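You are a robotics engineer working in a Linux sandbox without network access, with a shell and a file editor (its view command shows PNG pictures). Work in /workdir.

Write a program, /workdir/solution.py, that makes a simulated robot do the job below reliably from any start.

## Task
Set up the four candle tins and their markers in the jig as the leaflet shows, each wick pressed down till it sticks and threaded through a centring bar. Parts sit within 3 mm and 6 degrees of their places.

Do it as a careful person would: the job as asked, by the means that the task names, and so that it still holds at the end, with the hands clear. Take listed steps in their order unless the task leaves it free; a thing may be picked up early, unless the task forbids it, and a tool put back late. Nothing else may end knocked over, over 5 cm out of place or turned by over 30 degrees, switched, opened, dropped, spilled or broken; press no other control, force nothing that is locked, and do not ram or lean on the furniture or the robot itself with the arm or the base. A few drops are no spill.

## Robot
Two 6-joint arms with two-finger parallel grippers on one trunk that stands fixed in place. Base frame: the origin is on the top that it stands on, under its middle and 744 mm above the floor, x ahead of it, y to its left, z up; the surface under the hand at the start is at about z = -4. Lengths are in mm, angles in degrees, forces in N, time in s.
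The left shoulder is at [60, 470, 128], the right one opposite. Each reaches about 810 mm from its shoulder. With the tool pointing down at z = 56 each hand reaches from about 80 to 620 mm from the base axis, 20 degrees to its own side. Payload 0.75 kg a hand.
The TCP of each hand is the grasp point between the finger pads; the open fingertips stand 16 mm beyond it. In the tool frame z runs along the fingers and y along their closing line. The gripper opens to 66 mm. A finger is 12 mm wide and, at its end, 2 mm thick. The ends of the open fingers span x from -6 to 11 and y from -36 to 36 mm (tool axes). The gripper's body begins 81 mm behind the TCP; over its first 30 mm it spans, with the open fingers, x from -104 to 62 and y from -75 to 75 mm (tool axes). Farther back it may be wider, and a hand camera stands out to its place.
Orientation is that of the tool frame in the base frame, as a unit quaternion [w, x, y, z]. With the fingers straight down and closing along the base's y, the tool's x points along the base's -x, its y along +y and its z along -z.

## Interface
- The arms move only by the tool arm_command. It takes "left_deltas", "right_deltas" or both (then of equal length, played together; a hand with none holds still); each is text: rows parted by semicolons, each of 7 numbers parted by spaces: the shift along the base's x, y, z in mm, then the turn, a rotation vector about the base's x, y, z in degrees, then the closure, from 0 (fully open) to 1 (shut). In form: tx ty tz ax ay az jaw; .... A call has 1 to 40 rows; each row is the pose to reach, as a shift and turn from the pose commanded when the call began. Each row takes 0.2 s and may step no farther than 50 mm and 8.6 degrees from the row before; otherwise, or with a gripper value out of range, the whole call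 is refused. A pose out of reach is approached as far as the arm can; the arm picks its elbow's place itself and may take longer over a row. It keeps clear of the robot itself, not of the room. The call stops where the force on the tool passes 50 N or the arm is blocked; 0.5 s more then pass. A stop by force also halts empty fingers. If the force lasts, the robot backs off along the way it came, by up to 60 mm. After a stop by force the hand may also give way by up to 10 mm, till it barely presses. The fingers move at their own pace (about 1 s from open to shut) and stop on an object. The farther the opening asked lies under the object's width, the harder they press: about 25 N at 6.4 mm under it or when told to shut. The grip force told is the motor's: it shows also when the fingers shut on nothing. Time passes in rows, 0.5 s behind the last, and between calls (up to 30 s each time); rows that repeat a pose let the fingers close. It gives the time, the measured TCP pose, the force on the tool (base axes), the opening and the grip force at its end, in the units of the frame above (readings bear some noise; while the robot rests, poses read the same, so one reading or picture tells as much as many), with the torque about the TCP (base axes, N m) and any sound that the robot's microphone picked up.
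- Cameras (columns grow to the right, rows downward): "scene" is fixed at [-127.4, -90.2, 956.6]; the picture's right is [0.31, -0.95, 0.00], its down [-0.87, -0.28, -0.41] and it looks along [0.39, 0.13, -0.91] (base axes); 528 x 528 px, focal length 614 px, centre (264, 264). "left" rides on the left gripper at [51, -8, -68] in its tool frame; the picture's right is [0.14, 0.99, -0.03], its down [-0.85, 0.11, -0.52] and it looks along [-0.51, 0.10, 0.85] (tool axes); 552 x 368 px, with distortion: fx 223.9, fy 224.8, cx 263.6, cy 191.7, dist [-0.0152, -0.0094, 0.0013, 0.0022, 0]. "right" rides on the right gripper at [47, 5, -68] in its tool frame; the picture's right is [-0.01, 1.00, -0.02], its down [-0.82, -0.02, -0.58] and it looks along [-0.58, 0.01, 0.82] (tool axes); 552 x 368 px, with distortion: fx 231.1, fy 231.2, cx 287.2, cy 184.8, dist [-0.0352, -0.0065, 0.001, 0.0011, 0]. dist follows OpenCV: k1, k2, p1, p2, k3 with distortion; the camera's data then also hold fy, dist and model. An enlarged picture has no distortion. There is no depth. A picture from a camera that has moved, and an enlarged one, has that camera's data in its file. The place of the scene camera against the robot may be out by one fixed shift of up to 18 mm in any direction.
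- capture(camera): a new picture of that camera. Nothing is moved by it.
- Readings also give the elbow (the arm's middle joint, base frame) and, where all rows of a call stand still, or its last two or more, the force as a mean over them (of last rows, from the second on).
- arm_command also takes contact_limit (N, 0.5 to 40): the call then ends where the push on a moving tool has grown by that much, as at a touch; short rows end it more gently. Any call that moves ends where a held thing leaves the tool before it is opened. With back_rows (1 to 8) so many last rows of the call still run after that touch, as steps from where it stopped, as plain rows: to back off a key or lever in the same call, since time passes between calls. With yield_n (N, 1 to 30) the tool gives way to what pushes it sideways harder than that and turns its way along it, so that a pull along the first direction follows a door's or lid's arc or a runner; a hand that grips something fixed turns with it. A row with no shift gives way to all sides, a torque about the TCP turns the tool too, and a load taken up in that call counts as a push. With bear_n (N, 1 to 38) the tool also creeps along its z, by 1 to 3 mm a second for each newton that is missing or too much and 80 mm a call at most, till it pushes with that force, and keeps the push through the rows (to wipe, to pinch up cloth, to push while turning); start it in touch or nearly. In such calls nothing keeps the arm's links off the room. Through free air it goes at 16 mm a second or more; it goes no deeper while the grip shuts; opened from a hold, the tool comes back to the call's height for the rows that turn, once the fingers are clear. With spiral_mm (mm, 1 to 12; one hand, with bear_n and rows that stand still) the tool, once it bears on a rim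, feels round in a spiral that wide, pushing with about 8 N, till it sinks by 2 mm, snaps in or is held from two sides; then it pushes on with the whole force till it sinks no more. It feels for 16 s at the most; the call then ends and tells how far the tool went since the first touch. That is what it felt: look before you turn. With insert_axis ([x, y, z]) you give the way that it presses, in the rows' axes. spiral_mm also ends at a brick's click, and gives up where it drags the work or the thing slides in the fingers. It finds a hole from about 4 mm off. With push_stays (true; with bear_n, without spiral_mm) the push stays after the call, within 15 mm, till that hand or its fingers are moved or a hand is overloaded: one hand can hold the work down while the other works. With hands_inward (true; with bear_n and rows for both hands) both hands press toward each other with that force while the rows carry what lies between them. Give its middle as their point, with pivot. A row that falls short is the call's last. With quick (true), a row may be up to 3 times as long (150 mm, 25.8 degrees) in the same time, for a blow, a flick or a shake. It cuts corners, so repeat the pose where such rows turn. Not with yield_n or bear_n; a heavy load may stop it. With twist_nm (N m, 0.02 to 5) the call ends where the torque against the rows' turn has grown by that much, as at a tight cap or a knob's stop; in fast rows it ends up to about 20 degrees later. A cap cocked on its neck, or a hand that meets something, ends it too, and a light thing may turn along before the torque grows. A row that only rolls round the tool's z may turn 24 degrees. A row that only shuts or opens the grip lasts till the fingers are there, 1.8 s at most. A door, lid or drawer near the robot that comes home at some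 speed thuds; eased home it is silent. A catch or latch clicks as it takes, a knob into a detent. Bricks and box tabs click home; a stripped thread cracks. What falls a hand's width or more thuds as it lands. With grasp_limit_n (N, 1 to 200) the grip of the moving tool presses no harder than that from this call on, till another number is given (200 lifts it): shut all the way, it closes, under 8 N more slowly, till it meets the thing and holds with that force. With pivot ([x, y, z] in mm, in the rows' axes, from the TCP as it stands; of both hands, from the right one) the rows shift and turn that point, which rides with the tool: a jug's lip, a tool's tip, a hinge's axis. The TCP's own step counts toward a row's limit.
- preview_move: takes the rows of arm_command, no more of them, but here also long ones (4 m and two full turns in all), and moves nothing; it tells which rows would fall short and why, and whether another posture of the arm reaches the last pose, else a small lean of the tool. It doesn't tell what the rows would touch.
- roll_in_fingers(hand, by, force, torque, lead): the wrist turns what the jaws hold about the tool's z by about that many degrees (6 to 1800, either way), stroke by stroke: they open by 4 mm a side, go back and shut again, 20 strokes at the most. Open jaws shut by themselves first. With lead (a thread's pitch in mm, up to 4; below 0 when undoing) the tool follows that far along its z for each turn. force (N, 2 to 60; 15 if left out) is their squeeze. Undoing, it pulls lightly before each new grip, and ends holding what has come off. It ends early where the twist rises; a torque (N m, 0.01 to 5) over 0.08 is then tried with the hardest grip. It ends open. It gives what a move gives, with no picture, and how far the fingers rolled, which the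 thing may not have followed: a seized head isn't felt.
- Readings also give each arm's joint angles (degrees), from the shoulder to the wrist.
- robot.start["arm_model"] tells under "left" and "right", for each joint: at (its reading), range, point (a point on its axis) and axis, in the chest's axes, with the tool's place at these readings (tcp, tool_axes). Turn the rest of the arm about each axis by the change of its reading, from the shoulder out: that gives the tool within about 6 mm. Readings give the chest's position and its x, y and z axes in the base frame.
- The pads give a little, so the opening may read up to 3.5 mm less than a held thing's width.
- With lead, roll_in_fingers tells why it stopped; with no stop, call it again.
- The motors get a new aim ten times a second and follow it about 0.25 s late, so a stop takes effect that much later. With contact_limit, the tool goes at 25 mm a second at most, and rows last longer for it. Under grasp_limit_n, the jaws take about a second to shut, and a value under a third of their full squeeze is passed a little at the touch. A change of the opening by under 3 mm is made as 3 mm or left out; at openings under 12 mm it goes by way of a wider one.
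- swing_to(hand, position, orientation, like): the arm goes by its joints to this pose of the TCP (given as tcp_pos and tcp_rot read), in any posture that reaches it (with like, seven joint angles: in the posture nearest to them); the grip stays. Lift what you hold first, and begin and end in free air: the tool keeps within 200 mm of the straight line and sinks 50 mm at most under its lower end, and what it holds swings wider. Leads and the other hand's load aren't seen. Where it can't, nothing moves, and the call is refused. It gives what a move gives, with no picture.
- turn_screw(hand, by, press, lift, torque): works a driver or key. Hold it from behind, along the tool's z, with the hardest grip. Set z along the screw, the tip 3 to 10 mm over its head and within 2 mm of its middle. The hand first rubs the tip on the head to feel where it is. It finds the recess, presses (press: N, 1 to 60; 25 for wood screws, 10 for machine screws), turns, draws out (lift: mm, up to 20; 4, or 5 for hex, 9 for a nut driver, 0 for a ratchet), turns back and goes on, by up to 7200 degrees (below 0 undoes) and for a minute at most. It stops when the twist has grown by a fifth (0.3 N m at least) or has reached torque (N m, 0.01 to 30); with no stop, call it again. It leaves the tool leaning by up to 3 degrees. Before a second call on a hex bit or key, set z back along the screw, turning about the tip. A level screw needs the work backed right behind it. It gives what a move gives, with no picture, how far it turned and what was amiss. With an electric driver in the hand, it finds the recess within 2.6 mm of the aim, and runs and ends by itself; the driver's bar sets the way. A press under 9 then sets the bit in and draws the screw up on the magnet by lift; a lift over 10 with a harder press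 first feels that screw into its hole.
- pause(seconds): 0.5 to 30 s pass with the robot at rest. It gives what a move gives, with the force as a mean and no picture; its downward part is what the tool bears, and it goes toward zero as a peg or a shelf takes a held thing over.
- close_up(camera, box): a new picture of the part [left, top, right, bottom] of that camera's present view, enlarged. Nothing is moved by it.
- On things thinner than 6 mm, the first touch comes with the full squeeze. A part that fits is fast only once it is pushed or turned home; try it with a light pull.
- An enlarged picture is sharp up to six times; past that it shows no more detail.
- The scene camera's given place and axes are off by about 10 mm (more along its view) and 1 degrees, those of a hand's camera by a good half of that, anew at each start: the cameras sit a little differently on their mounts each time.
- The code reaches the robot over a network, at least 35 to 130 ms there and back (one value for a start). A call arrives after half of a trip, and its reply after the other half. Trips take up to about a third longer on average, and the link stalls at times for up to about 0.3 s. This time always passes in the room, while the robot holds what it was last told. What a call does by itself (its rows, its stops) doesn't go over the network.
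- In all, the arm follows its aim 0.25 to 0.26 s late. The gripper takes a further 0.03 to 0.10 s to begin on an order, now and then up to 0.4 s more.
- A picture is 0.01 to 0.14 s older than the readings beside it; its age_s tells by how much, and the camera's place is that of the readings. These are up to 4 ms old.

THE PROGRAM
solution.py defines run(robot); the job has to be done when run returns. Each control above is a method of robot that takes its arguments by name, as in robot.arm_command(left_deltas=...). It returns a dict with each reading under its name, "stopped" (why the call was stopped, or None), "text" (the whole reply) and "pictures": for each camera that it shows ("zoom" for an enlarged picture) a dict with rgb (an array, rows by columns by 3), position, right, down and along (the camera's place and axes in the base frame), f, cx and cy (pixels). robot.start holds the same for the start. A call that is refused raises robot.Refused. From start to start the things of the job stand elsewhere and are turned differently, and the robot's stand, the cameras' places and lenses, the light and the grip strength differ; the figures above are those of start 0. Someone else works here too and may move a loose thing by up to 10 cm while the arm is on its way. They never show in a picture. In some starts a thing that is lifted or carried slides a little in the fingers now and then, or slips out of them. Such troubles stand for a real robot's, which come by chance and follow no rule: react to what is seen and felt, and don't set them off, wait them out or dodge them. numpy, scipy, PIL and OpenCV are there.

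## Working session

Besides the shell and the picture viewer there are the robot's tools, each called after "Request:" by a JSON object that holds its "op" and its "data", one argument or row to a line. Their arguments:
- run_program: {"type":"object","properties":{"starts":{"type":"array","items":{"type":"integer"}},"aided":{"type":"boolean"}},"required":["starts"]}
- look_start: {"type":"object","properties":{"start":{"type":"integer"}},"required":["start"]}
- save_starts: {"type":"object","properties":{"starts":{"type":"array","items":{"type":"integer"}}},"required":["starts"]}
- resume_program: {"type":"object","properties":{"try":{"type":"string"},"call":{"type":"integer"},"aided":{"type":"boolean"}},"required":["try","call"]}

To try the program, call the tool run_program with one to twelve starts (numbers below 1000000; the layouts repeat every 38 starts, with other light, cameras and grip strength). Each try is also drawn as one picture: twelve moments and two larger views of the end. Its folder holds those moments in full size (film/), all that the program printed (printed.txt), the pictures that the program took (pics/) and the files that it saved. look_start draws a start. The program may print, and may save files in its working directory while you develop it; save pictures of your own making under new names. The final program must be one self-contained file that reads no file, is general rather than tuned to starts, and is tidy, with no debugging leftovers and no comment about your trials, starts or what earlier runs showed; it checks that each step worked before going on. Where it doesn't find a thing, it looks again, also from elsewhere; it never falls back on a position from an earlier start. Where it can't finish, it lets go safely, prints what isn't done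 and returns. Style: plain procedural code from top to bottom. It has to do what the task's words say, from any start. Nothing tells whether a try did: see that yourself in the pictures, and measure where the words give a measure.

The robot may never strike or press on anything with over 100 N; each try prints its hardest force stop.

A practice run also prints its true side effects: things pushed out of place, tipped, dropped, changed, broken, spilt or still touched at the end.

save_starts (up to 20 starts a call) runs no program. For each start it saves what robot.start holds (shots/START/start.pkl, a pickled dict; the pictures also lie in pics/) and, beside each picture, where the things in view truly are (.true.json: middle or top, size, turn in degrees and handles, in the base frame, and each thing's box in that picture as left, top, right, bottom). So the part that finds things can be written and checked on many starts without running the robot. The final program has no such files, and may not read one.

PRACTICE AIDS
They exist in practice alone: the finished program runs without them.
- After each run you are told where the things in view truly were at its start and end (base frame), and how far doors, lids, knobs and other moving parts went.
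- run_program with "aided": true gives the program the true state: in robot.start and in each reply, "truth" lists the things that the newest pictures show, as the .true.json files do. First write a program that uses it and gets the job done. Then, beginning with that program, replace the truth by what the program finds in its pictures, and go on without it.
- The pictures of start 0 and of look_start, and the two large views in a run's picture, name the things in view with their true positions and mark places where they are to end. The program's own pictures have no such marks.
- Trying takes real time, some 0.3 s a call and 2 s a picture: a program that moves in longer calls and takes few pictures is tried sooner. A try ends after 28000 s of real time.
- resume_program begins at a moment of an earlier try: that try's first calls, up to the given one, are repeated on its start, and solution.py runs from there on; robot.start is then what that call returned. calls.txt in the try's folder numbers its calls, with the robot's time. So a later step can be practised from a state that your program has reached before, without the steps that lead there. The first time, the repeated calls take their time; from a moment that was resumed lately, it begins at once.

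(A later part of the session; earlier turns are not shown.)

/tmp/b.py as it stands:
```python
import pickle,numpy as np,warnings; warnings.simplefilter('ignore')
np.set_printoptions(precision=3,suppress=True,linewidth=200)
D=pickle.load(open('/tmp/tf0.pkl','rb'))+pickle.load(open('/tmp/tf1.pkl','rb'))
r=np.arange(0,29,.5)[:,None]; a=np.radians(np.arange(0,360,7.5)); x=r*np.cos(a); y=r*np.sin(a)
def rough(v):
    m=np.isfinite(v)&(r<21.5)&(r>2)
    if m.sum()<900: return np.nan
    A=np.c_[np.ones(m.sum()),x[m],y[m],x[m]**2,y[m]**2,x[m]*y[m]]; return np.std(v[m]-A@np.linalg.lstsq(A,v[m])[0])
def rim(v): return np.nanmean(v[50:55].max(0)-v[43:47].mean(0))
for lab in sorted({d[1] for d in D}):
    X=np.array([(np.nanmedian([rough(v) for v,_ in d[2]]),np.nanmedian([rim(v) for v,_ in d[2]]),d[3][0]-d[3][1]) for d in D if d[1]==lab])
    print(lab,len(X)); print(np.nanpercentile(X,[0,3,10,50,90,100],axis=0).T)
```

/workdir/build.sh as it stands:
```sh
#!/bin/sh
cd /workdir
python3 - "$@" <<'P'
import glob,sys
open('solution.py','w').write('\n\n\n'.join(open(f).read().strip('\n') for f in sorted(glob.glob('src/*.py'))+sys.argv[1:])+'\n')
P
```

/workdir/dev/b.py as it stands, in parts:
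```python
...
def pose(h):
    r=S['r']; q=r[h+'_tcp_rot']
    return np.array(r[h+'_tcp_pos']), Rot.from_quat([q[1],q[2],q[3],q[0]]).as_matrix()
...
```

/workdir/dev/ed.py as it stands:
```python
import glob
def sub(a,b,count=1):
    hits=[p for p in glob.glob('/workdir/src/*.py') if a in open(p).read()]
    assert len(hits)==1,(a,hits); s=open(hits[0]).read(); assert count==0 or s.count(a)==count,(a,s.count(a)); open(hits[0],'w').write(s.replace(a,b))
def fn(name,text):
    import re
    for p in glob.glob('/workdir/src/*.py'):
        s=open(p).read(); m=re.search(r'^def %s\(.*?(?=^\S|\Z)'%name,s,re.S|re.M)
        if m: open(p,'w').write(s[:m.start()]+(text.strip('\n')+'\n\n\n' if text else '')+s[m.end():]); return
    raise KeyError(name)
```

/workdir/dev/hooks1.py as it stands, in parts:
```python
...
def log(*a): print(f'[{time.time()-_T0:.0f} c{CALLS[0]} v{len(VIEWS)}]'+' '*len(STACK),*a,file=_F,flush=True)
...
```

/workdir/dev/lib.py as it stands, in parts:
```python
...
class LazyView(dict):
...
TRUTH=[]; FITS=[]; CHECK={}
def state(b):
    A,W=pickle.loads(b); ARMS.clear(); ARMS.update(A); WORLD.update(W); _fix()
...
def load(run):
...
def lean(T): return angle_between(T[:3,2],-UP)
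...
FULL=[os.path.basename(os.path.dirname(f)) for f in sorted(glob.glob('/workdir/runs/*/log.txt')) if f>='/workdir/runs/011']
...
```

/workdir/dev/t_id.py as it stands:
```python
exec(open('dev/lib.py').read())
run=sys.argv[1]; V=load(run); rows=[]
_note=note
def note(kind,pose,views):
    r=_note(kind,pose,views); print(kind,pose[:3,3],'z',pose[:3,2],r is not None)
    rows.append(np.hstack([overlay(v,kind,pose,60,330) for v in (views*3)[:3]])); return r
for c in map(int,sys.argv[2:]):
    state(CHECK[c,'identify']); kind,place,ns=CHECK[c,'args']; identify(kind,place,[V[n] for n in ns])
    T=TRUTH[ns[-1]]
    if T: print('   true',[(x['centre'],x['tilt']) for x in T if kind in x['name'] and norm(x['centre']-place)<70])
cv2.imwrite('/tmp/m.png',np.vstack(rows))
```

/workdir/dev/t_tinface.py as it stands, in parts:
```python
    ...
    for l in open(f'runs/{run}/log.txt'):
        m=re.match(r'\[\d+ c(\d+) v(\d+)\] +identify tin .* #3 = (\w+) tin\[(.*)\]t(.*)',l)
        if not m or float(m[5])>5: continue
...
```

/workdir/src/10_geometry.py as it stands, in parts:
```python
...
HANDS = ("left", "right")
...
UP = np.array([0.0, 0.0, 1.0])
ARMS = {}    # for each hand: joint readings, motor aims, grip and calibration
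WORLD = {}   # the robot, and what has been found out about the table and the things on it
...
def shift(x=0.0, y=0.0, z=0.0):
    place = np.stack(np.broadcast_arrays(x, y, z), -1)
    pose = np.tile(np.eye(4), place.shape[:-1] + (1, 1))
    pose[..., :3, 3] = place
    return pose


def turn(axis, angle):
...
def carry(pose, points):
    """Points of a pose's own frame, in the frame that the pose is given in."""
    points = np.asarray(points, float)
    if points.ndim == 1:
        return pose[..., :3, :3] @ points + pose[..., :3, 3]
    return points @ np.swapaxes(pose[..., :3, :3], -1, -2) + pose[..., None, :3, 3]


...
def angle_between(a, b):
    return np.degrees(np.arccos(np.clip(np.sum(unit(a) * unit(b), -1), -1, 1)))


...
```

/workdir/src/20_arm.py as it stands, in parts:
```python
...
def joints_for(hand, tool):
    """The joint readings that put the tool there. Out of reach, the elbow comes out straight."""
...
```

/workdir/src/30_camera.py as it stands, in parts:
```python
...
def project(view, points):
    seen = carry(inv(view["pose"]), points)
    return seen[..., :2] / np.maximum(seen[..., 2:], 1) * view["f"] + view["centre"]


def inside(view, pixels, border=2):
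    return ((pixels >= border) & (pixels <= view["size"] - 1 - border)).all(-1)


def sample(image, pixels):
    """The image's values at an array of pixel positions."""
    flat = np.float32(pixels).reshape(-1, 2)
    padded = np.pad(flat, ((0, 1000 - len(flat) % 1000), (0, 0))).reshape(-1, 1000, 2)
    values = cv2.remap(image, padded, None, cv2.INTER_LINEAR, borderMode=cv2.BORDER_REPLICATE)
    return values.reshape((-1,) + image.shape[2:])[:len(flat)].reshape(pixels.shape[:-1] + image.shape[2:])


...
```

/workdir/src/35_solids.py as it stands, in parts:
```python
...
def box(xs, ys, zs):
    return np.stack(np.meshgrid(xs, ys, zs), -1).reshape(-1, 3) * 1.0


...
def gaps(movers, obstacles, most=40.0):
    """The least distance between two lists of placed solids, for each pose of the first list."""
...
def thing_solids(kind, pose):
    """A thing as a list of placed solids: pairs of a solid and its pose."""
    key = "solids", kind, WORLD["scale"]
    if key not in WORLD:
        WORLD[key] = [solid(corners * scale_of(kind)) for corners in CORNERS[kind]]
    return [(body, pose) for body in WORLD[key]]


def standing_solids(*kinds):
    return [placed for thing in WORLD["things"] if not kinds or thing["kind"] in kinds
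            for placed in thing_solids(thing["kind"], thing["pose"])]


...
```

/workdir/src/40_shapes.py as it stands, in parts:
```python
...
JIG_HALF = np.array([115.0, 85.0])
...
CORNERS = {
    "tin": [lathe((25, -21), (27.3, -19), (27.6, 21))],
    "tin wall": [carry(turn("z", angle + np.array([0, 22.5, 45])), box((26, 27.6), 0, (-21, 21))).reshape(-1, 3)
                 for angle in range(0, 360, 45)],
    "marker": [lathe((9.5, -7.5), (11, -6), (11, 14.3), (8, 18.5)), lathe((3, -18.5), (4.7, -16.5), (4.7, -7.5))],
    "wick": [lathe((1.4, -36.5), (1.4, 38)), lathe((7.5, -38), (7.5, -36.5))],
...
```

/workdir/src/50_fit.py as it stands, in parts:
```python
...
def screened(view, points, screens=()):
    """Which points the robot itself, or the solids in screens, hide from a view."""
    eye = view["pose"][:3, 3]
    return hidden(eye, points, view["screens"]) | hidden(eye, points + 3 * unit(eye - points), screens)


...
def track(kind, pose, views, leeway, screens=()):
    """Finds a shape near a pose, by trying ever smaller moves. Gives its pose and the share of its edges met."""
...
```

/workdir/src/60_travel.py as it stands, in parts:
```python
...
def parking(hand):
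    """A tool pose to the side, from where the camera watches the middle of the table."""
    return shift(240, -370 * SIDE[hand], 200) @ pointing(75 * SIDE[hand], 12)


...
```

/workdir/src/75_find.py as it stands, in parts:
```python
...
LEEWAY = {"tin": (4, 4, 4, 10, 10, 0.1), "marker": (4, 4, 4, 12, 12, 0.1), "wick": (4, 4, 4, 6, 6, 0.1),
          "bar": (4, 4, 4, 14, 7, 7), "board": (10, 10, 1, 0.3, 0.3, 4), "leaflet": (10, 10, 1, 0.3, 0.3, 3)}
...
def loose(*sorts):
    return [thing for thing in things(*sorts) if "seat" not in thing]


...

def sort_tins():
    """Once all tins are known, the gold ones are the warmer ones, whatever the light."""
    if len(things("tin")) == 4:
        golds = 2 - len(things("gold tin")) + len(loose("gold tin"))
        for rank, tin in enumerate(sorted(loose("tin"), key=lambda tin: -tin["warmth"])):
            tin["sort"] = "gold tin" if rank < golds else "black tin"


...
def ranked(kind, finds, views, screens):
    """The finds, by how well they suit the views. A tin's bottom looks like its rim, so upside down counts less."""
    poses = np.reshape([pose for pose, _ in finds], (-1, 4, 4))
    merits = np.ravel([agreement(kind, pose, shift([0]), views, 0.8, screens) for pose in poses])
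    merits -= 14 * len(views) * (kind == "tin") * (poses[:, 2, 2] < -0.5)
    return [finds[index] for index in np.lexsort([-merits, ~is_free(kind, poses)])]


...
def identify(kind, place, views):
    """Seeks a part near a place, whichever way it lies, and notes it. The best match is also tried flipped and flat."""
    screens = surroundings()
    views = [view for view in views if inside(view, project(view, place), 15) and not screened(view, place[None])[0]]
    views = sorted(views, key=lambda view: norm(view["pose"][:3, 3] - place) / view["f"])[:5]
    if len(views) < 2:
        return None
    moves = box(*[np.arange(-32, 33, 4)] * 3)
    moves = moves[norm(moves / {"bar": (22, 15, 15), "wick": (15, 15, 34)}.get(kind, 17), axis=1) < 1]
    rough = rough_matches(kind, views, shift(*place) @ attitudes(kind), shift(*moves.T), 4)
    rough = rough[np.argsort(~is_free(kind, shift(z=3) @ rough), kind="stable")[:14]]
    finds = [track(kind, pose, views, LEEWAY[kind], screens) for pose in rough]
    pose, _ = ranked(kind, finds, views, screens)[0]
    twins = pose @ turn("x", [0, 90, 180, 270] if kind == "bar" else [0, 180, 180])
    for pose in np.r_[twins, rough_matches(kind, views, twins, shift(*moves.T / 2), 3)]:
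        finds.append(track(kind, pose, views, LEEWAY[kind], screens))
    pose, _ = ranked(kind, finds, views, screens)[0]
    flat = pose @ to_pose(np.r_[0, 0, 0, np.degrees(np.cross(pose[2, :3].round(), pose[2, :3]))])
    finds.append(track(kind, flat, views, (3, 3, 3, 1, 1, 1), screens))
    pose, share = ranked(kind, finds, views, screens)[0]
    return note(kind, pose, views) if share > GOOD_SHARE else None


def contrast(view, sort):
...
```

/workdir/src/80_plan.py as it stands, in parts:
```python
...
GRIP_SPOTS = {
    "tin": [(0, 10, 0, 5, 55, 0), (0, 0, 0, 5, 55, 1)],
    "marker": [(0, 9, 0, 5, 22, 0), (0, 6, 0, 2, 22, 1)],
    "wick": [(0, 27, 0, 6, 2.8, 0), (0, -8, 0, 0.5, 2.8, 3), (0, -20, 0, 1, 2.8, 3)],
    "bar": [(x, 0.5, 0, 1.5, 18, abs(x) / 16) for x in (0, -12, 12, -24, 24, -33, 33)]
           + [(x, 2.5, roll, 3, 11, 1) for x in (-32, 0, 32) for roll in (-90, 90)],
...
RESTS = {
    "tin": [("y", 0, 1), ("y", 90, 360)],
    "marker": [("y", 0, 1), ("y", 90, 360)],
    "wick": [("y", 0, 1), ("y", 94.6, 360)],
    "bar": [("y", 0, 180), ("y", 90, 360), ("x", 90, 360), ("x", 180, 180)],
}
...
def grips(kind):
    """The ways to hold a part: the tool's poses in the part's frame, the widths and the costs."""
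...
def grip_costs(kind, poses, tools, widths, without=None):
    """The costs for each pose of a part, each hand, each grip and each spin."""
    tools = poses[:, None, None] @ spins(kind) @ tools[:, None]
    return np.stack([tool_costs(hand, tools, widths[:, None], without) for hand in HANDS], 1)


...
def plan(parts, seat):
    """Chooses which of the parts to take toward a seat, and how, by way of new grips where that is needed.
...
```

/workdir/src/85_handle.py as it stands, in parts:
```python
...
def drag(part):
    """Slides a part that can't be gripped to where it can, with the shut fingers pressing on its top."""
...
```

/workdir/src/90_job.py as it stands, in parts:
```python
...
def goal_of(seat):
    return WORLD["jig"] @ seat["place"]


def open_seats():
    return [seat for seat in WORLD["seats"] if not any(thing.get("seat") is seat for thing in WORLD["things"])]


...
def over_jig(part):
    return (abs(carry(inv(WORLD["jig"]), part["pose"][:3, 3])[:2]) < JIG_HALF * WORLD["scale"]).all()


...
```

```bash
cd /workdir && cat dev/hooks1.py dev/hooks_drop2.py dev/lg.py dev/summ2.py; export OMP_NUM_THREADS=1 OPENBLAS_NUM_THREADS=1; cat > /tmp/a.py <<'E'
exec(open('dev/lib.py').read())
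V=load('018_start48'); ks=sorted(k for k in CHECK if k[1]=='fill'); print(ks)
state(CHECK[ks[0]])
for t in loose('tin'):
    old=t['pose']; t['pose']=old@turn('x',180)
    for seat in WORLD['seats'][:4]:
        if seat['sort']!=t['sort']: continue
        seq=[]
        keep=t['pose']
        for _ in range(5):
            t0=time.time(); m=plan([t],goal_of(seat))
            if m is None: seq.append('None'); break
            seq.append(f"{m['hand'][0]}({lean(m['start']@inv(m['hold'])):.0f},{lean(m['goal']@inv(m['hold'])):.0f})t{angle_between(m['goal'][:3,2],UP):.0f}")
            t['pose']=m['goal']
            if m['final']: break
        t['pose']=keep
        print(t['sort'],old[:3,3],seq)
    t['pose']=old
E
python3 /tmp/a.py
```

```text
import pickle, time, traceback, base64, zlib
np.set_printoptions(precision=1,suppress=True,linewidth=200)
_F=open('log.txt','w'); _T0=time.time(); CALLS=[0]; DEPTH=[0]; VIEWS=[]; TRUTH=[]; CHECK={}; FITS=[]; STACK=[]
def log(*a): print(f'[{time.time()-_T0:.0f} c{CALLS[0]} v{len(VIEWS)}]'+' '*len(STACK),*a,file=_F,flush=True)
def _state(): return pickle.dumps((ARMS,{k:v for k,v in WORLD.items() if k!='robot' and isinstance(k,str)}))
def _b(x):
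    if isinstance(x,dict):
        if 'hold' in x:
            L=lambda T:angle_between((T@inv(x['hold']))[:3,2],-UP)
            return f"<{x['hand']} {_b(x['part'])} cost {x.get('cost',0):.1f} lean {L(x['start']):.0f},{L(x['goal']):.0f} spot {carry(inv(x['hold']),[3.7,0,16])} -> {_b(x['goal'])} {x['final']}>"
        if 'place' in x: return f"{x['sort']}{x['place'][:2,3]}"
        if 'sort' in x: return f"{x['sort']}{_b(x['pose'])}"
        return '{}'
    if isinstance(x,np.ndarray) and x.shape==(4,4): return f"{x[:3,3]}t{angle_between(x[:3,2],UP):.1f}"
    if isinstance(x,(list,tuple)): return '('+' '.join(map(_b,x))+')' if len(x)<3 else f'#{len(x)}'
    if isinstance(x,float): return f'{x:.2f}'
    return str(x)
def _trace(name,enter=False,only_bad=False):
    if name not in globals(): return
    f=globals()[name]
    def g(*a,**k):
        if enter: log(name,*map(_b,a),'...'); CHECK[CALLS[0],name]=_state()
        STACK.append(name)
        try: r=f(*a,**k)
        finally: STACK.pop()
        if not only_bad or not r: log(name,*(() if enter else map(_b,a)),'=',_b(r))
        return r
    globals()[name]=g
for _n in 'fill survey seek take put lower sits_in drag follow_jig set_aside review'.split(): _trace(_n,True)
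for _n in 'find_jig calibrate plan press ease_in let_go identify'.split(): _trace(_n)
for _n in 'travel glide face send command'.split(): _trace(_n,only_bad=True)
_shoot=shoot
def shoot(*a,**k):
    v=_shoot(*a,**k); v['n']=len(VIEWS); VIEWS.append(dict({k:x for k,x in v.items() if k!='rgb'},tag=tuple(STACK),hand=a[0],call=CALLS[0])); return v
_fit=fit
def fit(kind,pose,views,*a,**k):
    r=_fit(kind,pose,views,*a,**k); _SH.append(r[1])
    if STACK and STACK[-1] in('take','put','sits_in','follow_jig'):
        p0=_P0[0] if _P0 else pose
        FITS.append(dict(kind=kind,start=p0,pose=r[0],share=r[1],views=[(v['n'],v['pose']) for v in views],where=STACK[-1],state=_state()))
        log('fit',len(FITS)-1,kind,f'{r[1]:.2f}','shift',(r[0]-p0)[:3,3],'turn',to_vector(r[0]@inv(p0))[3:],_true(kind,r[0]))
    return r
_track=track; _P0=[]
def track(kind,pose,*a,**k):
    _P0.append(pose)
    try: return _track(kind,pose,*a,**k)
    finally: _P0.clear()
def _true(kind,pose):
    J=[x for t in TRUTH[::-1] if t for x in t if x['name']=='wicking jig']
    X=[x for x in (TRUTH[-1] or []) if x['name'].split()[-1]==kind] if TRUTH else []
    if not(J and X) or kind=='jig': return ''
    off=WORLD['jig'][:3,3]-J[0]['centre']-[0,0,15*WORLD['scale']]
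    x=min(X,key=lambda x:norm(x['centre']+off-pose[:3,3])); return f"| true-est {x['centre']+off-pose[:3,3]} tilt {x['tilt']}/{angle_between(pose[:3,2],UP):.1f}"
_sight=sight_held
def sight_held(h,c):
    st=_state(); held=ARMS[h]['held']; p0=tool_pose(h)@held['hold']; _SH.clear(); r=_sight(h,c); p=tool_pose(h)@held['hold']; k=int(np.argmax(np.array(_SH)-[0,.1,.2]))
    FITS.append(dict(kind=held['kind'],start=p0,pose=p,share=_SH[k],views=[(len(VIEWS)-2,VIEWS[-2]['pose']),(len(VIEWS)-1,c@VIEWS[-1]['pose'])],where='lower',state=st))
    log('fit',len(FITS)-1,held['kind'],f'{_SH[k]:.2f}','shift',(p-p0)[:3,3],'turn',to_vector(p@inv(p0))[3:],f'H{k}',_true(held['kind'],p)); return r
_SH=[]
_ls=least_squares
def least_squares(*a,**k):
    r=_ls(*a,**k); log('ls',f'max {abs(r.x[5:]).max():.1f} p80 {np.percentile(abs(r.fun),80):.1f}'); return r
_identify=identify
def identify(kind,place,views):
    CHECK[CALLS[0],'identify']=_state(); CHECK[CALLS[0],'args']=(kind,place,[v['n'] for v in views]); return _identify(kind,place,views)
_settle=settle
def settle(h,t,*a):
    c=CALLS[0]; r=_settle(h,t,*a); log('settle',r,CALLS[0]-c,(tool_pose(h)-t)[:3,3]); return r
_grip=set_grip
def set_grip(h,o):
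    r=_grip(h,o); log('grip',h,f'{o:.0f}',ARMS[h]['width']); return r
_follow=follow
def follow(h,path,*a,**k):
    r=_follow(h,path,*a,**k)
    if 'ease_in' in STACK: log('follow',len(path),(tool_pose(h)-tool_pose(h,path[-1]))[:3,3])
    return r
class Spy:
    def __init__(s,r): s._r=r; s.start=r.start; s.Refused=r.Refused
    def __getattr__(s,n):
        def f(**k):
            CALLS[0]+=1; r=getattr(s._r,n)(**k)
            if n=='close_up': TRUTH.append(r.get('truth'))
            else:
                x=[l for l in r['text'].split('\n') if not l.startswith(('left_','right_','chest','clock','left joints','right joints'))]
                if x: log('REPLY',n,x)
            return r
        return f
def _score():
    try:
        T=max((t for t in TRUTH[-4:] if t),key=len); j=[x for x in T if x['name']=='wicking jig'][0]; J=shift(*j['centre'])@shift(z=15*WORLD['scale'])@level(WORLD['jig'],0)@inv(level(WORLD['jig'],0))@turn('z',heading(WORLD['jig'][:3,0])); o=[]
        for s in WORLD['seats']:
            g=(J@s['place'])[:3,3]; X=[x for x in T if all(w in x['name'] for w in s['sort'].split())]; x=min(X,key=lambda x:norm(x['centre']-g))
            o.append(f"{s['sort'].split()[-1][0]}{norm(x['centre']-g):.1f}/{x['tilt']}"+(f"/{(x['yaw']-j['yaw']+90)%180-90:.0f}" if s['sort']=='bar' else ''))
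        log('SAY',*o)
    except Exception as e: log('noscore',e)
_run=run; RESUME=None
def _main(robot): _run(robot)
def restore(robot,call,blob):
    A,W=pickle.loads(zlib.decompress(base64.b64decode(blob))); ARMS.update(A); WORLD.update(W,robot=robot); CALLS[0]=call; take_readings(robot.start)
def run(robot):
    try: _main(Spy(robot))
    except Exception: log(traceback.format_exc()); print(traceback.format_exc()[-600:])
    finally:
        log('END'); _score(); pickle.dump((VIEWS,*pickle.loads(_state()),TRUTH,FITS,CHECK),open('log.pkl','wb'))

_follow2=follow; _RNG=[]; _LEFT=[0]; _PLAN=dict(tin=1,wick=1,bar=1,marker=1); _LAST='marker'
def follow(h,path,*a,**k):
    held=ARMS[h]['held']
    if held and STACK[-2:]==['put','travel'] and _LEFT[0]>0 and held['final']:
        if not _RNG: _RNG.append(np.random.default_rng(int(abs(WORLD['jig'][0,3])*100)))
        _LEFT[0]-=1; n=max(1,int((len(path)-1)*_RNG[0].uniform(0,1))); _follow2(h,path[:n]); ARMS[h]['jaw']=max(0,1-(held['width']+20)/66); _follow2(h,path[n:n+5])
        log('SAY drop',held['kind'],tool_pose(h)[:3,3].round()); _grip(h,0); return False
    return _follow2(h,path,*a,**k)
_fill2=fill
def fill(seat):
    _LEFT[0]=_PLAN[seat['sort'].split()[-1]]; return _fill2(seat)
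_seats2=seats
def seats():
    S=_seats2(); return S[:max(i for i,s in enumerate(S) if s['sort'].endswith(_LAST))+1]
import sys,re
run,a,b,pat=sys.argv[1],int(sys.argv[2]),int(sys.argv[3]),sys.argv[4]
for l in open(f'/workdir/runs/{run}/log.txt'):
    m=re.match(r'\[\d+ c(\d+) (v\d+)\] *(.*)',l)
    if m and a<=int(m[1])<=b and re.match(pat,m[3]): print('c'+m[1],m[2],re.sub(r'\[ +','[',re.sub(' +',' ',m[3]))[:170])
import sys,subprocess,re
o=subprocess.run(['python3','/workdir/dev/summ.py',*sys.argv[1:]],capture_output=True,text=True).stdout
for l in o.split('\n'):
    l=re.sub(r'( id){3,}',lambda m:f' id*{len(m[0])//3}',l); l=re.sub(r'( chk \d+){3,}',lambda m:' chk>='+str(min(map(int,re.findall(r'\d+',m[0])))),l)
    l=re.sub(r'\(#\d+ [012]\.\dmm [012]\.\dd\)(?<![ j][0-4]\d\(#\d\d \d\.\dmm \d\.\dd\))(?<![ j][0-4]\d\(#\d\d\d \d\.\dmm \d\.\dd\))','',l)
    l=re.sub(r"REVIEW@c\d+ FOLLOW_JIG@c\d+ j\d+(\(.*?\))? (j\d+)(( chk[ >=]+\d+(\(.*?\))?)+) END",lambda m:"rev "+m[2]+" "+str(min(map(int,re.findall(r"chk[ >=]+(\d+)",m[3]))))+" END",l)
    if re.search(r'==|FAIL|[A-Z]{3}|None|\(#|stir stir|rror|[ j][0-4]\d ',l): print(l[:int(__import__('os').environ.get('W',500))])
[(209, 'fill'), (272, 'fill'), (330, 'fill'), (398, 'fill'), (458, 'fill'), (523, 'fill'), (582, 'fill'), (639, 'fill'), (1965, 'fill'), (3338, 'fill')]
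black tin [375.49 294.45  29.69] ['l(39,50)t90', 'r(50,40)t0']
black tin [375.49 294.45  29.69] ['l(39,50)t90', 'r(50,40)t0']
gold tin [248.39 259.74  31.02] ['l(50,40)t90', 'r(50,40)t0']
gold tin [248.39 259.74  31.02] ['l(50,40)t90', 'r(50,40)t0']
gold tin [250.12 409.62  30.01] ['l(50,40)t90', 'r(50,40)t0']
gold tin [250.12 409.62  30.01] ['l(50,40)t90', 'r(50,40)t0']
black tin [364.53 373.48  29.29] ['l(50,40)t90', 'r(50,40)t0']
black tin [364.53 373.48  29.29] ['l(50,40)t90', 'r(50,40)t0']
```

```bash
cd /workdir && cat >> /tmp/b.py <<'E'
def sd(v):
    m=np.isfinite(v)&(r<21.5)&(r>2)
    if m.sum()<900: return np.nan
    w=np.broadcast_to(r,v.shape)[m]; return np.sqrt(np.cov(v[m],aweights=w))
for lab in sorted({d[1] for d in D}):
    X=np.array([np.nanmedian([sd(v) for v,_ in d[2]]) for d in D if d[1]==lab]); Y=[sd(v) for d in D if d[1]==lab for v,_ in d[2]]
    print(lab,np.nanpercentile(X,[0,3,10,50,90,100]),np.nanpercentile(Y,[0,3,10,50,90,100]))
E
python3 /tmp/b.py
```

```text
black closed 3
[[  0.007   0.007   0.007   0.007   0.007   0.007]
 [  0.142   0.144   0.147   0.168   0.228   0.243]
 [-17.277 -17.095 -16.67  -14.244 -10.751  -9.878]]
black open 85
[[ 0.089  0.142  0.153  0.19   0.239  0.317]
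 [ 0.584  0.658  0.815  0.913  0.966  1.04 ]
 [-0.705  2.093  4.145  6.211  8.977 10.722]]
gold open 79
[[ 0.168  0.199  0.232  0.292  0.354  0.379]
 [ 0.802  0.813  0.857  0.913  0.988  1.026]
 [ 1.278  2.62   4.446  6.863  8.724 11.187]]
black closed [0.04  0.043 0.051 0.092 0.094 0.094] [0.015 0.017 0.023 0.092 0.191 0.233]
black open [0.183 0.273 0.299 0.36  0.419 0.555] [0.117 0.183 0.23  0.358 0.521 0.743]
gold open [0.39  0.46  0.478 0.572 0.658 0.683] [0.183 0.35  0.419 0.572 0.702 0.773]
```

```bash
cd /workdir && export OMP_NUM_THREADS=1 OPENBLAS_NUM_THREADS=1; cp -r src /tmp/src_bak6; cat > /tmp/e.py <<'E'
import sys; sys.path.insert(0,'dev')
from ed import *
sub('''def sort_tins():''','''def is_bottom(pose, views):
    """Whether what seems to be a tin's mouth is its bottom, which is smoothly shaded while its inside is not."""
    spots, grains = carry(pose, box(np.arange(-15, 16, 3), np.arange(-15, 16, 3), 21) * WORLD["scale"]), []
    for view in views:
        shown = inside(view, project(view, spots)) & ~screened(view, spots)
        if shown.all() and angle_between(view["pose"][:3, 3] - spots.mean(0), pose[:3, 2]) < 65:
            shades = sample(cv2.GaussianBlur(np.log(view["rgb"].mean(2) + 5), (0, 0), 1.5), project(view, spots))
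            grains.append(np.std([np.diff(shades.reshape(11, 11), 2, axis).ravel() for axis in (0, 1)]))
    return np.median(grains or 1) < 0.05


def sort_tins():''')
E
python3 /tmp/e.py; cat > dev/t_bottom.py <<'E'
exec(open('dev/lib.py').read())
import re
src=open('src/75_find.py').read(); src=src[src.index('def is_bottom'):src.index('def sort_tins')].replace('is_bottom','grains').replace('return np.median(grains or 1) <','return grains #').replace('def grains','def G'); exec(src)
D={}
for run in FULL:
    V=load(run); state(CHECK[min(k for k in CHECK if k[1]=='fill')])
    for l in open(f'runs/{run}/log.txt'):
        m=re.match(r'\[\d+ c(\d+) v(\d+)\] +identify tin .* #3 = (\w+) tin\[(.*)\]t(.*)',l)
        if not m or 5<float(m[5])<175: continue
        views=[LazyView(v) for v in V[int(m[2])-3:int(m[2])]]; p=np.array(m[4].split(),float); T=[x for x in TRUTH[views[-1]['n']] or [] if x['name'].endswith('tin')]
        tilt=min(T,key=lambda x:norm(x['centre']-p))['tilt'] if T else 0
        D.setdefault(m[3]+(' closed' if tilt>90 else ' open'),[]).append(G(shift(*p),views))
    if run=='018_start48':
        P=shift(185.3,-38.6,30.5); W=[LazyView(v) for v in V if v['call']>323 and inside(v,project(v,P[:3,3]),60) and norm(v['pose'][:3,3]-P[:3,3])/v['f']<.45 and 'lower' not in v['tag']]
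        for k in range(0,min(len(W),45)-2,3): D.setdefault('black closed',[]).append(G(P,W[k:k+3]))
np.set_printoptions(precision=3)
for k,X in D.items(): print(k,len(X),'empty',sum(not x for x in X),np.percentile([np.median(x) for x in X if x],[0,3,10,50,90,100]),np.percentile(sum(X,[]),[0,3,10,50,90,100]))
E
python3 dev/t_bottom.py
```

```text
gold open 80 empty 0 [0.006 0.214 0.266 0.338 0.418 0.503] [0.004 0.187 0.214 0.331 0.447 0.75 ]
black open 85 empty 0 [0.086 0.141 0.194 0.262 0.323 0.415] [0.05  0.084 0.126 0.262 0.422 0.782]
black closed 3 empty 0 [0.01  0.01  0.01  0.012 0.015 0.016] [0.005 0.006 0.007 0.01  0.022 0.026]
```

```bash
cd /workdir && grep -H "identify tin.*t1[5-8][0-9]" runs/01[1-8]*/log.txt | cut -c1-200; ls runs | tail -12
```

```text
runs/018_start62/log.txt:[586 c425 v171]   identify tin [403.  522.4  12.1] #3 = gold tin[402.9 522.6  12.9]t179.8
015_start43
016_start45
016_start49
016_start51
017_start47
017_start54
017_start56
017_start57
018_start48
018_start59
018_start60
018_start62
```

```bash
cd /workdir && export OMP_NUM_THREADS=1 OPENBLAS_NUM_THREADS=1; cat > /tmp/e.py <<'E'
import sys; sys.path.insert(0,'dev')
from ed import *
sub("np.median(grains or 1) < 0.05","np.median(grains or 1) < 0.04")
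sub('''    pose, share = ranked(kind, finds, views, screens)[0]
    return note''','''    pose, share = ranked(kind, finds, views, screens)[0]
    if kind == "tin" and is_bottom(pose, views):
        pose, share = track(kind, pose @ turn("x", 180), views, LEEWAY[kind], screens)
    return note''')
E
python3 /tmp/e.py; python3 dev/lg.py 018_start48 280 330 'identify|SAY|sits_in'; python3 dev/lg.py 018_start62 480 600 'identify|SAY|sits_in|drag|plan|fill'
```

```text
c281 v119 SAY drop tin [189. -34. 151.]
c300 v126 identify tin [256.1 59.2 29.7] #3 = black tin[255.6 60.2 29.9]t0.1
c323 v135 sits_in black tin[185.7 -39. 31.4]t0.5 black tin[-66.2 42.6] ...
c330 v138 sits_in = True
c487 v190 sits_in gold tin[345.2 126. 31.4]t0.3 gold tin[19.9 -44.8] ...
c494 v193 sits_in = True
c494 v193 fill = True
c494 v193 fill wick[-69.6 -44.8] ...
c495 v193 plan #4 [426.3 89.4 51.5]t0.0 = <left wick[277. -140.5 45.7]t0.1 cost 0.0 lean 30,30 spot [3. 0. 21.7] -> [426.3 89.4 51.5]t0.0 True>
c503 v194 SAY drop wick [425. 93. 158.]
c520 v201 identify wick [374.4 126.4 27.1] #3 = wick[374.3 126.4 26.9]t94.7
c521 v201 plan (wick[374.3 126.4 26.9]t94.7) [426.3 89.4 51.5]t0.0 = None
c521 v201 drag wick[374.3 126.4 26.9]t94.7 ...
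c521 v201 drag = wick[374.3 126.4 26.9]t94.7
c527 v204 identify wick [374.3 126.4 26.9] #3 = wick[374.2 126.3 26.9]t94.6
c528 v204 plan (wick[374.2 126.3 26.9]t94.6) [426.3 89.4 51.5]t0.0 = None
c528 v204 drag wick[374.2 126.3 26.9]t94.6 ...
c528 v204 drag = wick[374.2 126.3 26.9]t94.6
c534 v207 identify wick [374.2 126.3 26.9] #3 = wick[374.3 126.3 26.8]t94.9
c535 v207 plan (wick[374.3 126.3 26.8]t94.9) [426.3 89.4 51.5]t0.0 = None
c535 v207 drag wick[374.3 126.3 26.8]t94.9 ...
c535 v207 drag = wick[374.3 126.3 26.8]t94.9
c541 v210 identify wick [374.3 126.3 26.8] #3 = wick[374.5 126.2 27. ]t95.2
c596 v237 identify wick [336.5 -142.8 46.1] #3 = wick[336.8 -143. 46.4]t0.5
```

```bash
cd /workdir && export OMP_NUM_THREADS=1 OPENBLAS_NUM_THREADS=1; grep -n "is_bottom" src/*.py; rm -f /tmp/m.png; python3 dev/t_id.py 018_start48 300; cp /tmp/m.png /tmp/m1.png; python3 dev/t_id.py 018_start62 425 520; python3 -c "
import cv2,numpy as np
cv2.imwrite('/tmp/m.png',np.vstack([cv2.imread('/tmp/m1.png'),cv2.imread('/tmp/m.png')]))"
```

```text
src/75_find.py:65:def is_bottom(pose, views):
src/75_find.py:164:    if kind == "tin" and is_bottom(pose, views):
tin [255.73  60.36  29.9 ] z [-0.  0. -1.] True
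   true [([255.0, 60.0, 31.0], 180)]
tin [402.94 522.61  12.92] z [-0. -0. -1.] True
wick [374.29 126.37  26.86] z [ 0.06  1.   -0.08] True
   true [([344.0, 74.0, 8.0], 0), ([374.0, 123.0, 27.0], 95)]
```

View /tmp/m.png

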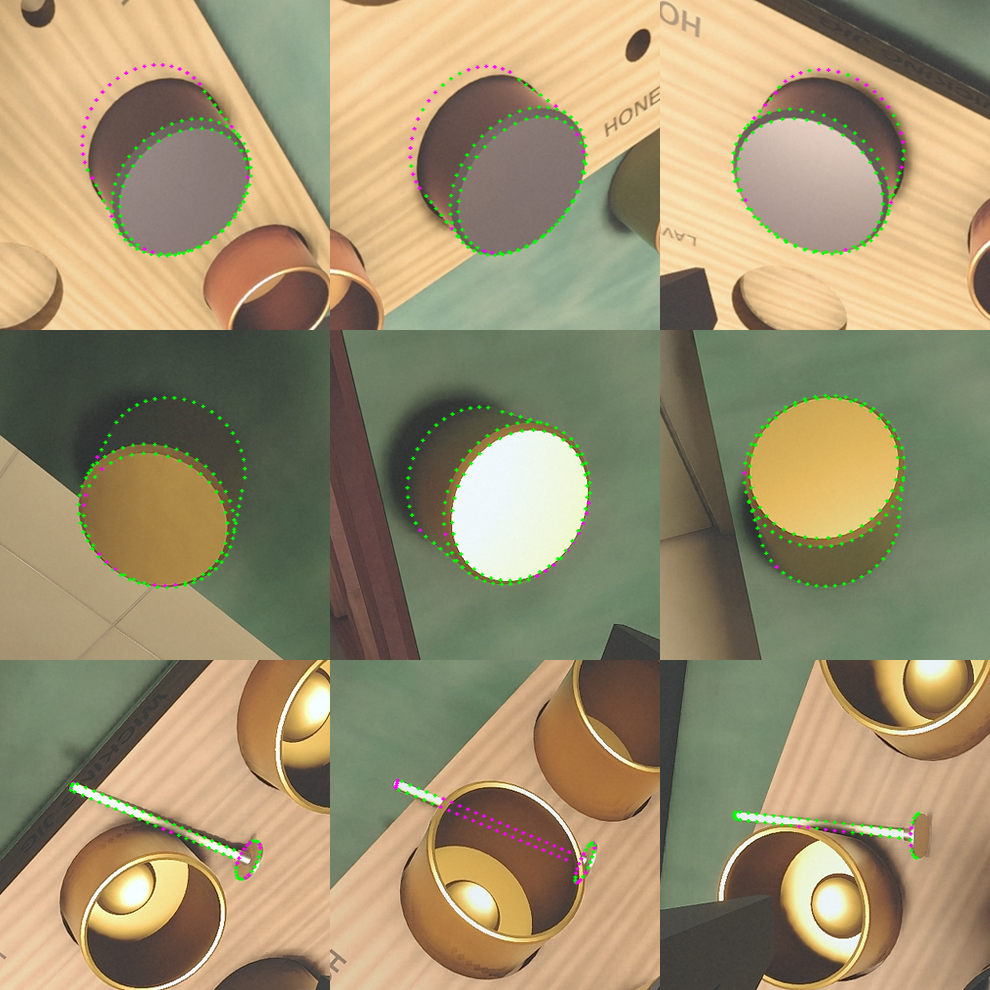

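```bash
cd /workdir && export OMP_NUM_THREADS=1 OPENBLAS_NUM_THREADS=1; cat > /tmp/a.py <<'E'
exec(open('dev/lib.py').read())
V=load('018_start62'); state(CHECK[521,'drag'])
part=[p for p in loose('wick') if over_jig(p)][0]; seat=open_seats()[0]
for spot in [(0,27,0,6,2.8,0),(0,27,0,1,2.8,0),(0,33,0,1,2.8,0),(0,33,0,4,2.8,0),(0,15,0,1,2.8,0),(0,-8,0,.5,2.8,3),(0,-20,0,1,2.8,3),(0,-27,0,1,2.8,3),(0,-37,0,2,15,3)]:
    GRIP_SPOTS['wick']=[spot]; tools,widths,ex=grips('wick')
    c=grip_costs('wick',part['pose'][None],tools,widths,part); p=grip_costs('wick',goal_of(seat)[None],tools,widths)
    print(spot,len(tools),'take',c.min((0,2,3)),np.isfinite(c.min(3)).sum(),'direct',(c.min(3)+p.min(3)).min())
E
python3 /tmp/a.py
```

```text
(0, 27, 0, 6, 2.8, 0) 31 take [inf inf] 0 direct inf
(0, 27, 0, 1, 2.8, 0) 30 take [inf inf] 0 direct inf
(0, 33, 0, 1, 2.8, 0) 32 take [5.33  inf] 7 direct 9.480839034344836
(0, 33, 0, 4, 2.8, 0) 32 take [inf inf] 0 direct inf
(0, 15, 0, 1, 2.8, 0) 30 take [inf inf] 0 direct inf
(0, -8, 0, 0.5, 2.8, 3) 27 take [inf inf] 0 direct inf
(0, -20, 0, 1, 2.8, 3) 24 take [inf inf] 0 direct inf
(0, -27, 0, 1, 2.8, 3) 19 take [inf inf] 0 direct inf
(0, -37, 0, 2, 15, 3) 36 take [3.41 3.4 ] 6 direct inf
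```

```bash
cd /workdir && export OMP_NUM_THREADS=1 OPENBLAS_NUM_THREADS=1; cat > dev/t_mc.py <<'E'
exec(open('dev/lib.py').read())
import collections
kind=sys.argv[1]; N=int(sys.argv[2]); rng=np.random.default_rng(1); R=collections.Counter(); t0=time.time()
if len(sys.argv)>3: exec(sys.argv[3])
travel=glide=set_grip=lambda *a,**k:True
for run in ['018_start62','018_start59','018_start60','017_start47']:
    V=load(run); ks=sorted(k for k in CHECK if k[1]=='fill')
    for k in ks:
        state(CHECK[k])
        if open_seats()[0]['sort'].endswith(kind): break
    else: continue
    for n in range(N):
        state(CHECK[k]); seat=open_seats()[0]; part=loose(seat['sort'])[0]
        for h in HANDS: ARMS[h]['joints']=joints_for(h,parking(h))
        while True:
            a,ang,_=RESTS[kind][1] if kind!='bar' else RESTS[kind][rng.choice([0,2,3])]
            P=turn('z',rng.uniform(0,360))@turn(a,ang); P[2,3]=-carry(P,np.concatenate(CORNERS[kind]))[:,2].min()*WORLD['scale']
            P=WORLD['jig']@shift(*rng.uniform(-1,1,2)*(JIG_HALF-3)*WORLD['scale'])@P
            if 0<gaps(thing_solids(kind,P[None]),standing_solids('tin'))[0]<15: break
        part['pose']=P; res='stuck'
        for d in range(4):
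            if plan([part],goal_of(seat)): res=f'ok{d}'; break
            old=part['pose']; drag(part)
            if part['pose'] is old: res='nodrag'; break
        R[res]+=1
print(kind,sorted(R.items()),f'{time.time()-t0:.0f}s')
E
(timeout 560 python3 dev/t_mc.py wick 8 > /tmp/o1 2>&1 &  timeout 560 python3 dev/t_mc.py wick 8 "GRIP_SPOTS['wick']+=[(0,33,0,1,2.8,3)]" > /tmp/o2 2>&1; wait); cat /tmp/o1 /tmp/o2
```

```text
wick [('ok0', 28), ('ok1', 4)] 253s
wick [('ok0', 31), ('ok1', 1)] 293s
```

```bash
cd /workdir && export OMP_NUM_THREADS=1 OPENBLAS_NUM_THREADS=1; python3 - <<'E'
import sys; sys.path.insert(0,'dev')
from ed import *
sub("(0, -20, 0, 1, 2.8, 3)],","(0, -20, 0, 1, 2.8, 3), (0, 33, 0, 1, 2.8, 6)],")
E
(timeout 560 python3 dev/t_mc.py marker 8 > /tmp/o1 2>&1 &  timeout 560 python3 dev/t_mc.py bar 10 > /tmp/o2 2>&1; wait); cat /tmp/o1 /tmp/o2
```

```text
marker [('nodrag', 2), ('ok0', 14), ('ok1', 8)] 161s
bar [('ok0', 28), ('ok1', 2)] 145s
```

```bash
cd /workdir && ./build.sh dev/hooks1.py dev/hooks_drop2.py && python3 -c "import solution" && awk 'length>120' src/*.py
```

```text
(no output)
```

Request:
{"op": "run_program", "data": {
  "starts": [48,62,79,82],
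  "aided": true
}}

```text
start 48: the program ran to its end; ended at 2685 s after 1500 calls; force stops 0; side effects: none; picture: runs/019_start48/film.png
truly, at the start (base frame, mm): wicking jig middle [216.0, 34.0, 8.0], turned 99.0 degrees; black candle tin middle [363.0, 374.0, 31.0], turned 28.0 degrees; black candle tin middle [374.0, 295.0, 31.0], turned -30.0 degrees; gold candle tin middle [249.0, 410.0, 31.0], turned -110.0 degrees; gold candle tin middle [248.0, 260.0, 31.0], turned -65.0 degrees; centring bar middle [216.0, -220.0, 12.0], turned -169.0 degrees; centring bar middle [295.0, -231.0, 18.0], turned -32.0 degrees; centring bar middle [469.0, -111.0, 2.0], turned 128.0 degrees; centring bar middle [410.0, -264.0, 18.0], turned -57.0 degrees; purple scent marker middle [146.0, 237.0, 4.0], turned 91.0 degrees; yellow scent marker middle [81.0, 277.0, 11.0], turned -153.0 degrees; tabbed wick middle [265.0, -149.0, 44.0], turned -59.0 degrees; tabbed wick middle [322.0, -155.0, 44.0], turned -116.0 degrees; tabbed wick middle [378.0, -161.0, 44.0], turned 178.0 degrees; tabbed wick middle [434.0, -167.0, 44.0], turned -7.0 degrees; wick board middle [343.0, -216.0, 2.0], turned -96.0 degrees
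truly, at the end (base frame, mm): wicking jig middle [216.0, 34.0, 8.0], turned 99.0 degrees; black candle tin middle [186.0, -38.0, 31.0], turned -174.0 degrees; black candle tin middle [171.0, 47.0, 31.0], turned 145.0 degrees; gold candle tin middle [269.0, -24.0, 31.0], turned 64.0 degrees; gold candle tin middle [255.0, 60.0, 31.0], turned 173.0 degrees; centring bar middle [269.0, -24.0, 53.0], turned 99.0 degrees; centring bar middle [255.0, 60.0, 53.0], turned 99.0 degrees; centring bar middle [186.0, -38.0, 53.0], turned -81.0 degrees; centring bar middle [171.0, 47.0, 53.0], turned -80.0 degrees; purple scent marker middle [161.0, 109.0, 29.0], turned 89.0 degrees; yellow scent marker middle [245.0, 123.0, 29.0], turned 17.0 degrees; tabbed wick middle [186.0, -38.0, 50.0], turned -144.0 degrees; tabbed wick middle [255.0, 60.0, 50.0], turned -179.0 degrees; tabbed wick middle [269.0, -24.0, 50.0], turned -118.0 degrees; tabbed wick middle [171.0, 47.0, 50.0], turned 44.0 degrees; tin board middle [293.0, 322.0, 2.0], turned -89.0 degrees

start 62: the program ran to its end; ended at 2317 s after 1190 calls; force stops 0; side effects: wt tin0 on the floor; wt tin2 was dropped, not set down; picture: runs/019_start62/film.png
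truly, at the start (base frame, mm): wicking jig middle [344.0, 74.0, 8.0], turned 156.0 degrees; black candle tin middle [486.0, 362.0, 32.0], turned 125.0 degrees; black candle tin middle [484.0, 287.0, 32.0], turned -95.0 degrees; gold candle tin middle [340.0, 392.0, 32.0], turned -14.0 degrees; gold candle tin middle [357.0, 306.0, 32.0], turned 136.0 degrees; centring bar middle [190.0, -135.0, 1.0], turned 6.0 degrees; centring bar middle [465.0, -92.0, 2.0], turned 158.0 degrees; centring bar middle [338.0, -223.0, 19.0], turned 22.0 degrees; centring bar middle [399.0, -256.0, 19.0], turned 11.0 degrees; purple scent marker middle [204.0, 265.0, 12.0], turned -145.0 degrees; yellow scent marker middle [237.0, 353.0, 12.0], turned 128.0 degrees; tabbed wick middle [276.0, -144.0, 46.0], turned -151.0 degrees; tabbed wick middle [335.0, -146.0, 46.0], turned 149.0 degrees; tabbed wick middle [395.0, -149.0, 46.0], turned -176.0 degrees; tabbed wick middle [455.0, -152.0, 46.0], turned 82.0 degrees; wick board middle [362.0, -209.0, 2.0], turned -93.0 degrees
truly, at the end (base frame, mm): wicking jig middle [344.0, 74.0, 8.0], turned 156.0 degrees; black candle tin middle [736.0, 675.0, -720.0], turned -102.0 degrees; black candle tin middle [389.0, 4.0, 32.0], turned -89.0 degrees; gold candle tin middle [418.0, 289.0, 32.0], turned -92.0 degrees; gold candle tin middle [425.0, 86.0, 32.0], turned -177.0 degrees; centring bar middle [190.0, -135.0, 1.0], turned 6.0 degrees; centring bar middle [465.0, -92.0, 2.0], turned 158.0 degrees; centring bar middle [338.0, -223.0, 19.0], turned 22.0 degrees; centring bar middle [399.0, -256.0, 19.0], turned 11.0 degrees; purple scent marker middle [204.0, 265.0, 12.0], turned -145.0 degrees; yellow scent marker middle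 [237.0, 353.0, 12.0], turned 128.0 degrees; tabbed wick middle [276.0, -144.0, 46.0], turned -151.0 degrees; tabbed wick middle [335.0, -146.0, 46.0], turned 149.0 degrees; tabbed wick middle [395.0, -149.0, 46.0], turned -176.0 degrees; tabbed wick middle [455.0, -152.0, 46.0], turned 82.0 degrees; tin board middle [384.0, 310.0, 2.0], turned -103.0 degrees
Not done: the black tin at x = 20, y = 45 mm in the jig.
Not done: the gold tin at x = 20, y = -45 mm in the jig.
Not done: the wick at x = -70, y = -45 mm in the jig.
Not done: the wick at x = 20, y = -45 mm in the jig.
Not done: the wick at x = -70, y = 45 mm in the jig.
Not done: the wick at x = 20, y = 45 mm in the jig.
Not done: the bar at x = -70, y = -45 mm in the jig.
Not done: the bar at x = 20, y = -45 mm in the jig.
Not done: the bar at x = -70, y = 45 mm in the jig.
Not done: the bar at x = 20, y = 45 mm in the jig.
Not done: the purple marker at x = 88, y = 45 mm in the jig.
Not done: the yellow marker at x = 88, y = -45 mm in the jig.

start 79: the program ran to its end; ended at 5658 s after 2578 calls; force stops 7, the hardest at 77 N; side effects: wt bar0 was dropped, not set down; picture: runs/019_start79/film.png
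truly, at the start (base frame, mm): wicking jig middle [290.0, 73.0, 5.0], turned 15.0 degrees; black candle tin middle [355.0, 447.0, 29.0], turned 177.0 degrees; black candle tin middle [373.0, 315.0, 29.0], turned -24.0 degrees; gold candle tin middle [256.0, 422.0, 29.0], turned 99.0 degrees; gold candle tin middle [277.0, 293.0, 29.0], turned -99.0 degrees; centring bar middle [108.0, -87.0, -1.0], turned 76.0 degrees; centring bar middle [396.0, -140.0, 16.0], turned 110.0 degrees; centring bar middle [359.0, -192.0, 16.0], turned -158.0 degrees; centring bar middle [234.0, -241.0, 16.0], turned -119.0 degrees; purple scent marker middle [11.0, 267.0, 9.0], turned -21.0 degrees; yellow scent marker middle [139.0, 266.0, 9.0], turned -174.0 degrees; tabbed wick middle [187.0, -119.0, 42.0], turned -151.0 degrees; tabbed wick middle [245.0, -112.0, 42.0], turned 7.0 degrees; tabbed wick middle [303.0, -105.0, 42.0], turned -149.0 degrees; tabbed wick middle [361.0, -98.0, 42.0], turned -107.0 degrees; wick board middle [281.0, -169.0, 0.0], turned -83.0 degrees
truly, at the end (base frame, mm): wicking jig middle [290.0, 73.0, 5.0], turned 15.0 degrees; black candle tin middle [213.0, 98.0, 29.0], turned 173.0 degrees; black candle tin middle [297.0, 121.0, 29.0], turned 161.0 degrees; gold candle tin middle [321.0, 36.0, 29.0], turned 113.0 degrees; gold candle tin middle [237.0, 13.0, 29.0], turned -32.0 degrees; centring bar middle [317.0, 84.0, 29.0], turned -160.0 degrees; centring bar middle [297.0, 120.0, 52.0], turned -164.0 degrees; centring bar middle [436.0, -49.0, -1.0], turned 85.0 degrees; centring bar middle [214.0, 97.0, 52.0], turned -165.0 degrees; purple scent marker middle [11.0, 267.0, 9.0], turned -21.0 degrees; yellow scent marker middle [139.0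, 266.0, 9.0], turned -174.0 degrees; tabbed wick middle [321.0, 36.0, 48.0], turned -75.0 degrees; tabbed wick middle [237.0, 13.0, 48.0], turned -35.0 degrees; tabbed wick middle [297.0, 121.0, 48.0], turned -111.0 degrees; tabbed wick middle [213.0, 98.0, 48.0], turned 50.0 degrees; tin board middle [297.0, 356.0, 0.0], turned -83.0 degrees
Not done: the bar at x = 19, y = -44 mm in the jig.
Not done: the bar at x = -68, y = -44 mm in the jig.
Not done: the yellow marker at x = 86, y = -44 mm in the jig.
Not done: the purple marker at x = 86, y = 44 mm in the jig.

start 82: the program ran to its end; ended at 5297 s after 2614 calls; force stops 0; side effects: wt bar0 was dropped, not set down; picture: runs/019_start82/film.png
truly, at the start (base frame, mm): wicking jig middle [385.0, -7.0, 8.0], turned -106.0 degrees; black candle tin middle [545.0, 311.0, 32.0], turned -37.0 degrees; black candle tin middle [378.0, 281.0, 32.0], turned 157.0 degrees; gold candle tin middle [401.0, 368.0, 32.0], turned -157.0 degrees; gold candle tin middle [521.0, 176.0, 32.0], turned -144.0 degrees; centring bar middle [200.0, -223.0, 2.0], turned 69.0 degrees; centring bar middle [298.0, -315.0, 19.0], turned 53.0 degrees; centring bar middle [358.0, -327.0, 19.0], turned 49.0 degrees; centring bar middle [448.0, -320.0, 16.0], turned 176.0 degrees; purple scent marker middle [231.0, 394.0, 12.0], turned -83.0 degrees; yellow scent marker middle [256.0, 296.0, 12.0], turned 6.0 degrees; tabbed wick middle [277.0, -175.0, 45.0], turned -74.0 degrees; tabbed wick middle [334.0, -187.0, 45.0], turned -34.0 degrees; tabbed wick middle [391.0, -199.0, 45.0], turned -179.0 degrees; tabbed wick middle [448.0, -212.0, 45.0], turned -73.0 degrees; wick board middle [350.0, -252.0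, 3.0], turned -102.0 degrees
truly, at the end (base frame, mm): wicking jig middle [385.0, -7.0, 8.0], turned -106.0 degrees; black candle tin middle [422.0, -38.0, 32.0], turned -164.0 degrees; black candle tin middle [446.0, 46.0, 32.0], turned -158.0 degrees; gold candle tin middle [338.0, -13.0, 32.0], turned 151.0 degrees; gold candle tin middle [363.0, 71.0, 32.0], turned -83.0 degrees; centring bar middle [375.0, -20.0, 32.0], turned -103.0 degrees; centring bar middle [363.0, 71.0, 55.0], turned 74.0 degrees; centring bar middle [445.0, 46.0, 55.0], turned 74.0 degrees; centring bar middle [423.0, -37.0, 55.0], turned -106.0 degrees; purple scent marker middle [231.0, 394.0, 12.0], turned -83.0 degrees; yellow scent marker middle [256.0, 296.0, 12.0], turned 6.0 degrees; tabbed wick middle [422.0, -38.0, 51.0], turned -89.0 degrees; tabbed wick middle [338.0, -13.0, 51.0], turned -15.0 degrees; tabbed wick middle [446.0, 46.0, 51.0], turned 120.0 degrees; tabbed wick middle [363.0, 71.0, 51.0], turned -40.0 degrees; wick board middle [349.0, -253.0, 3.0], turned -102.0 degrees
Not done: the bar at x = 19, y = -43 mm in the jig.
Not done: the purple marker at x = 85, y = 43 mm in the jig.
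Not done: the yellow marker at x = 85, y = -43 mm in the jig.
```

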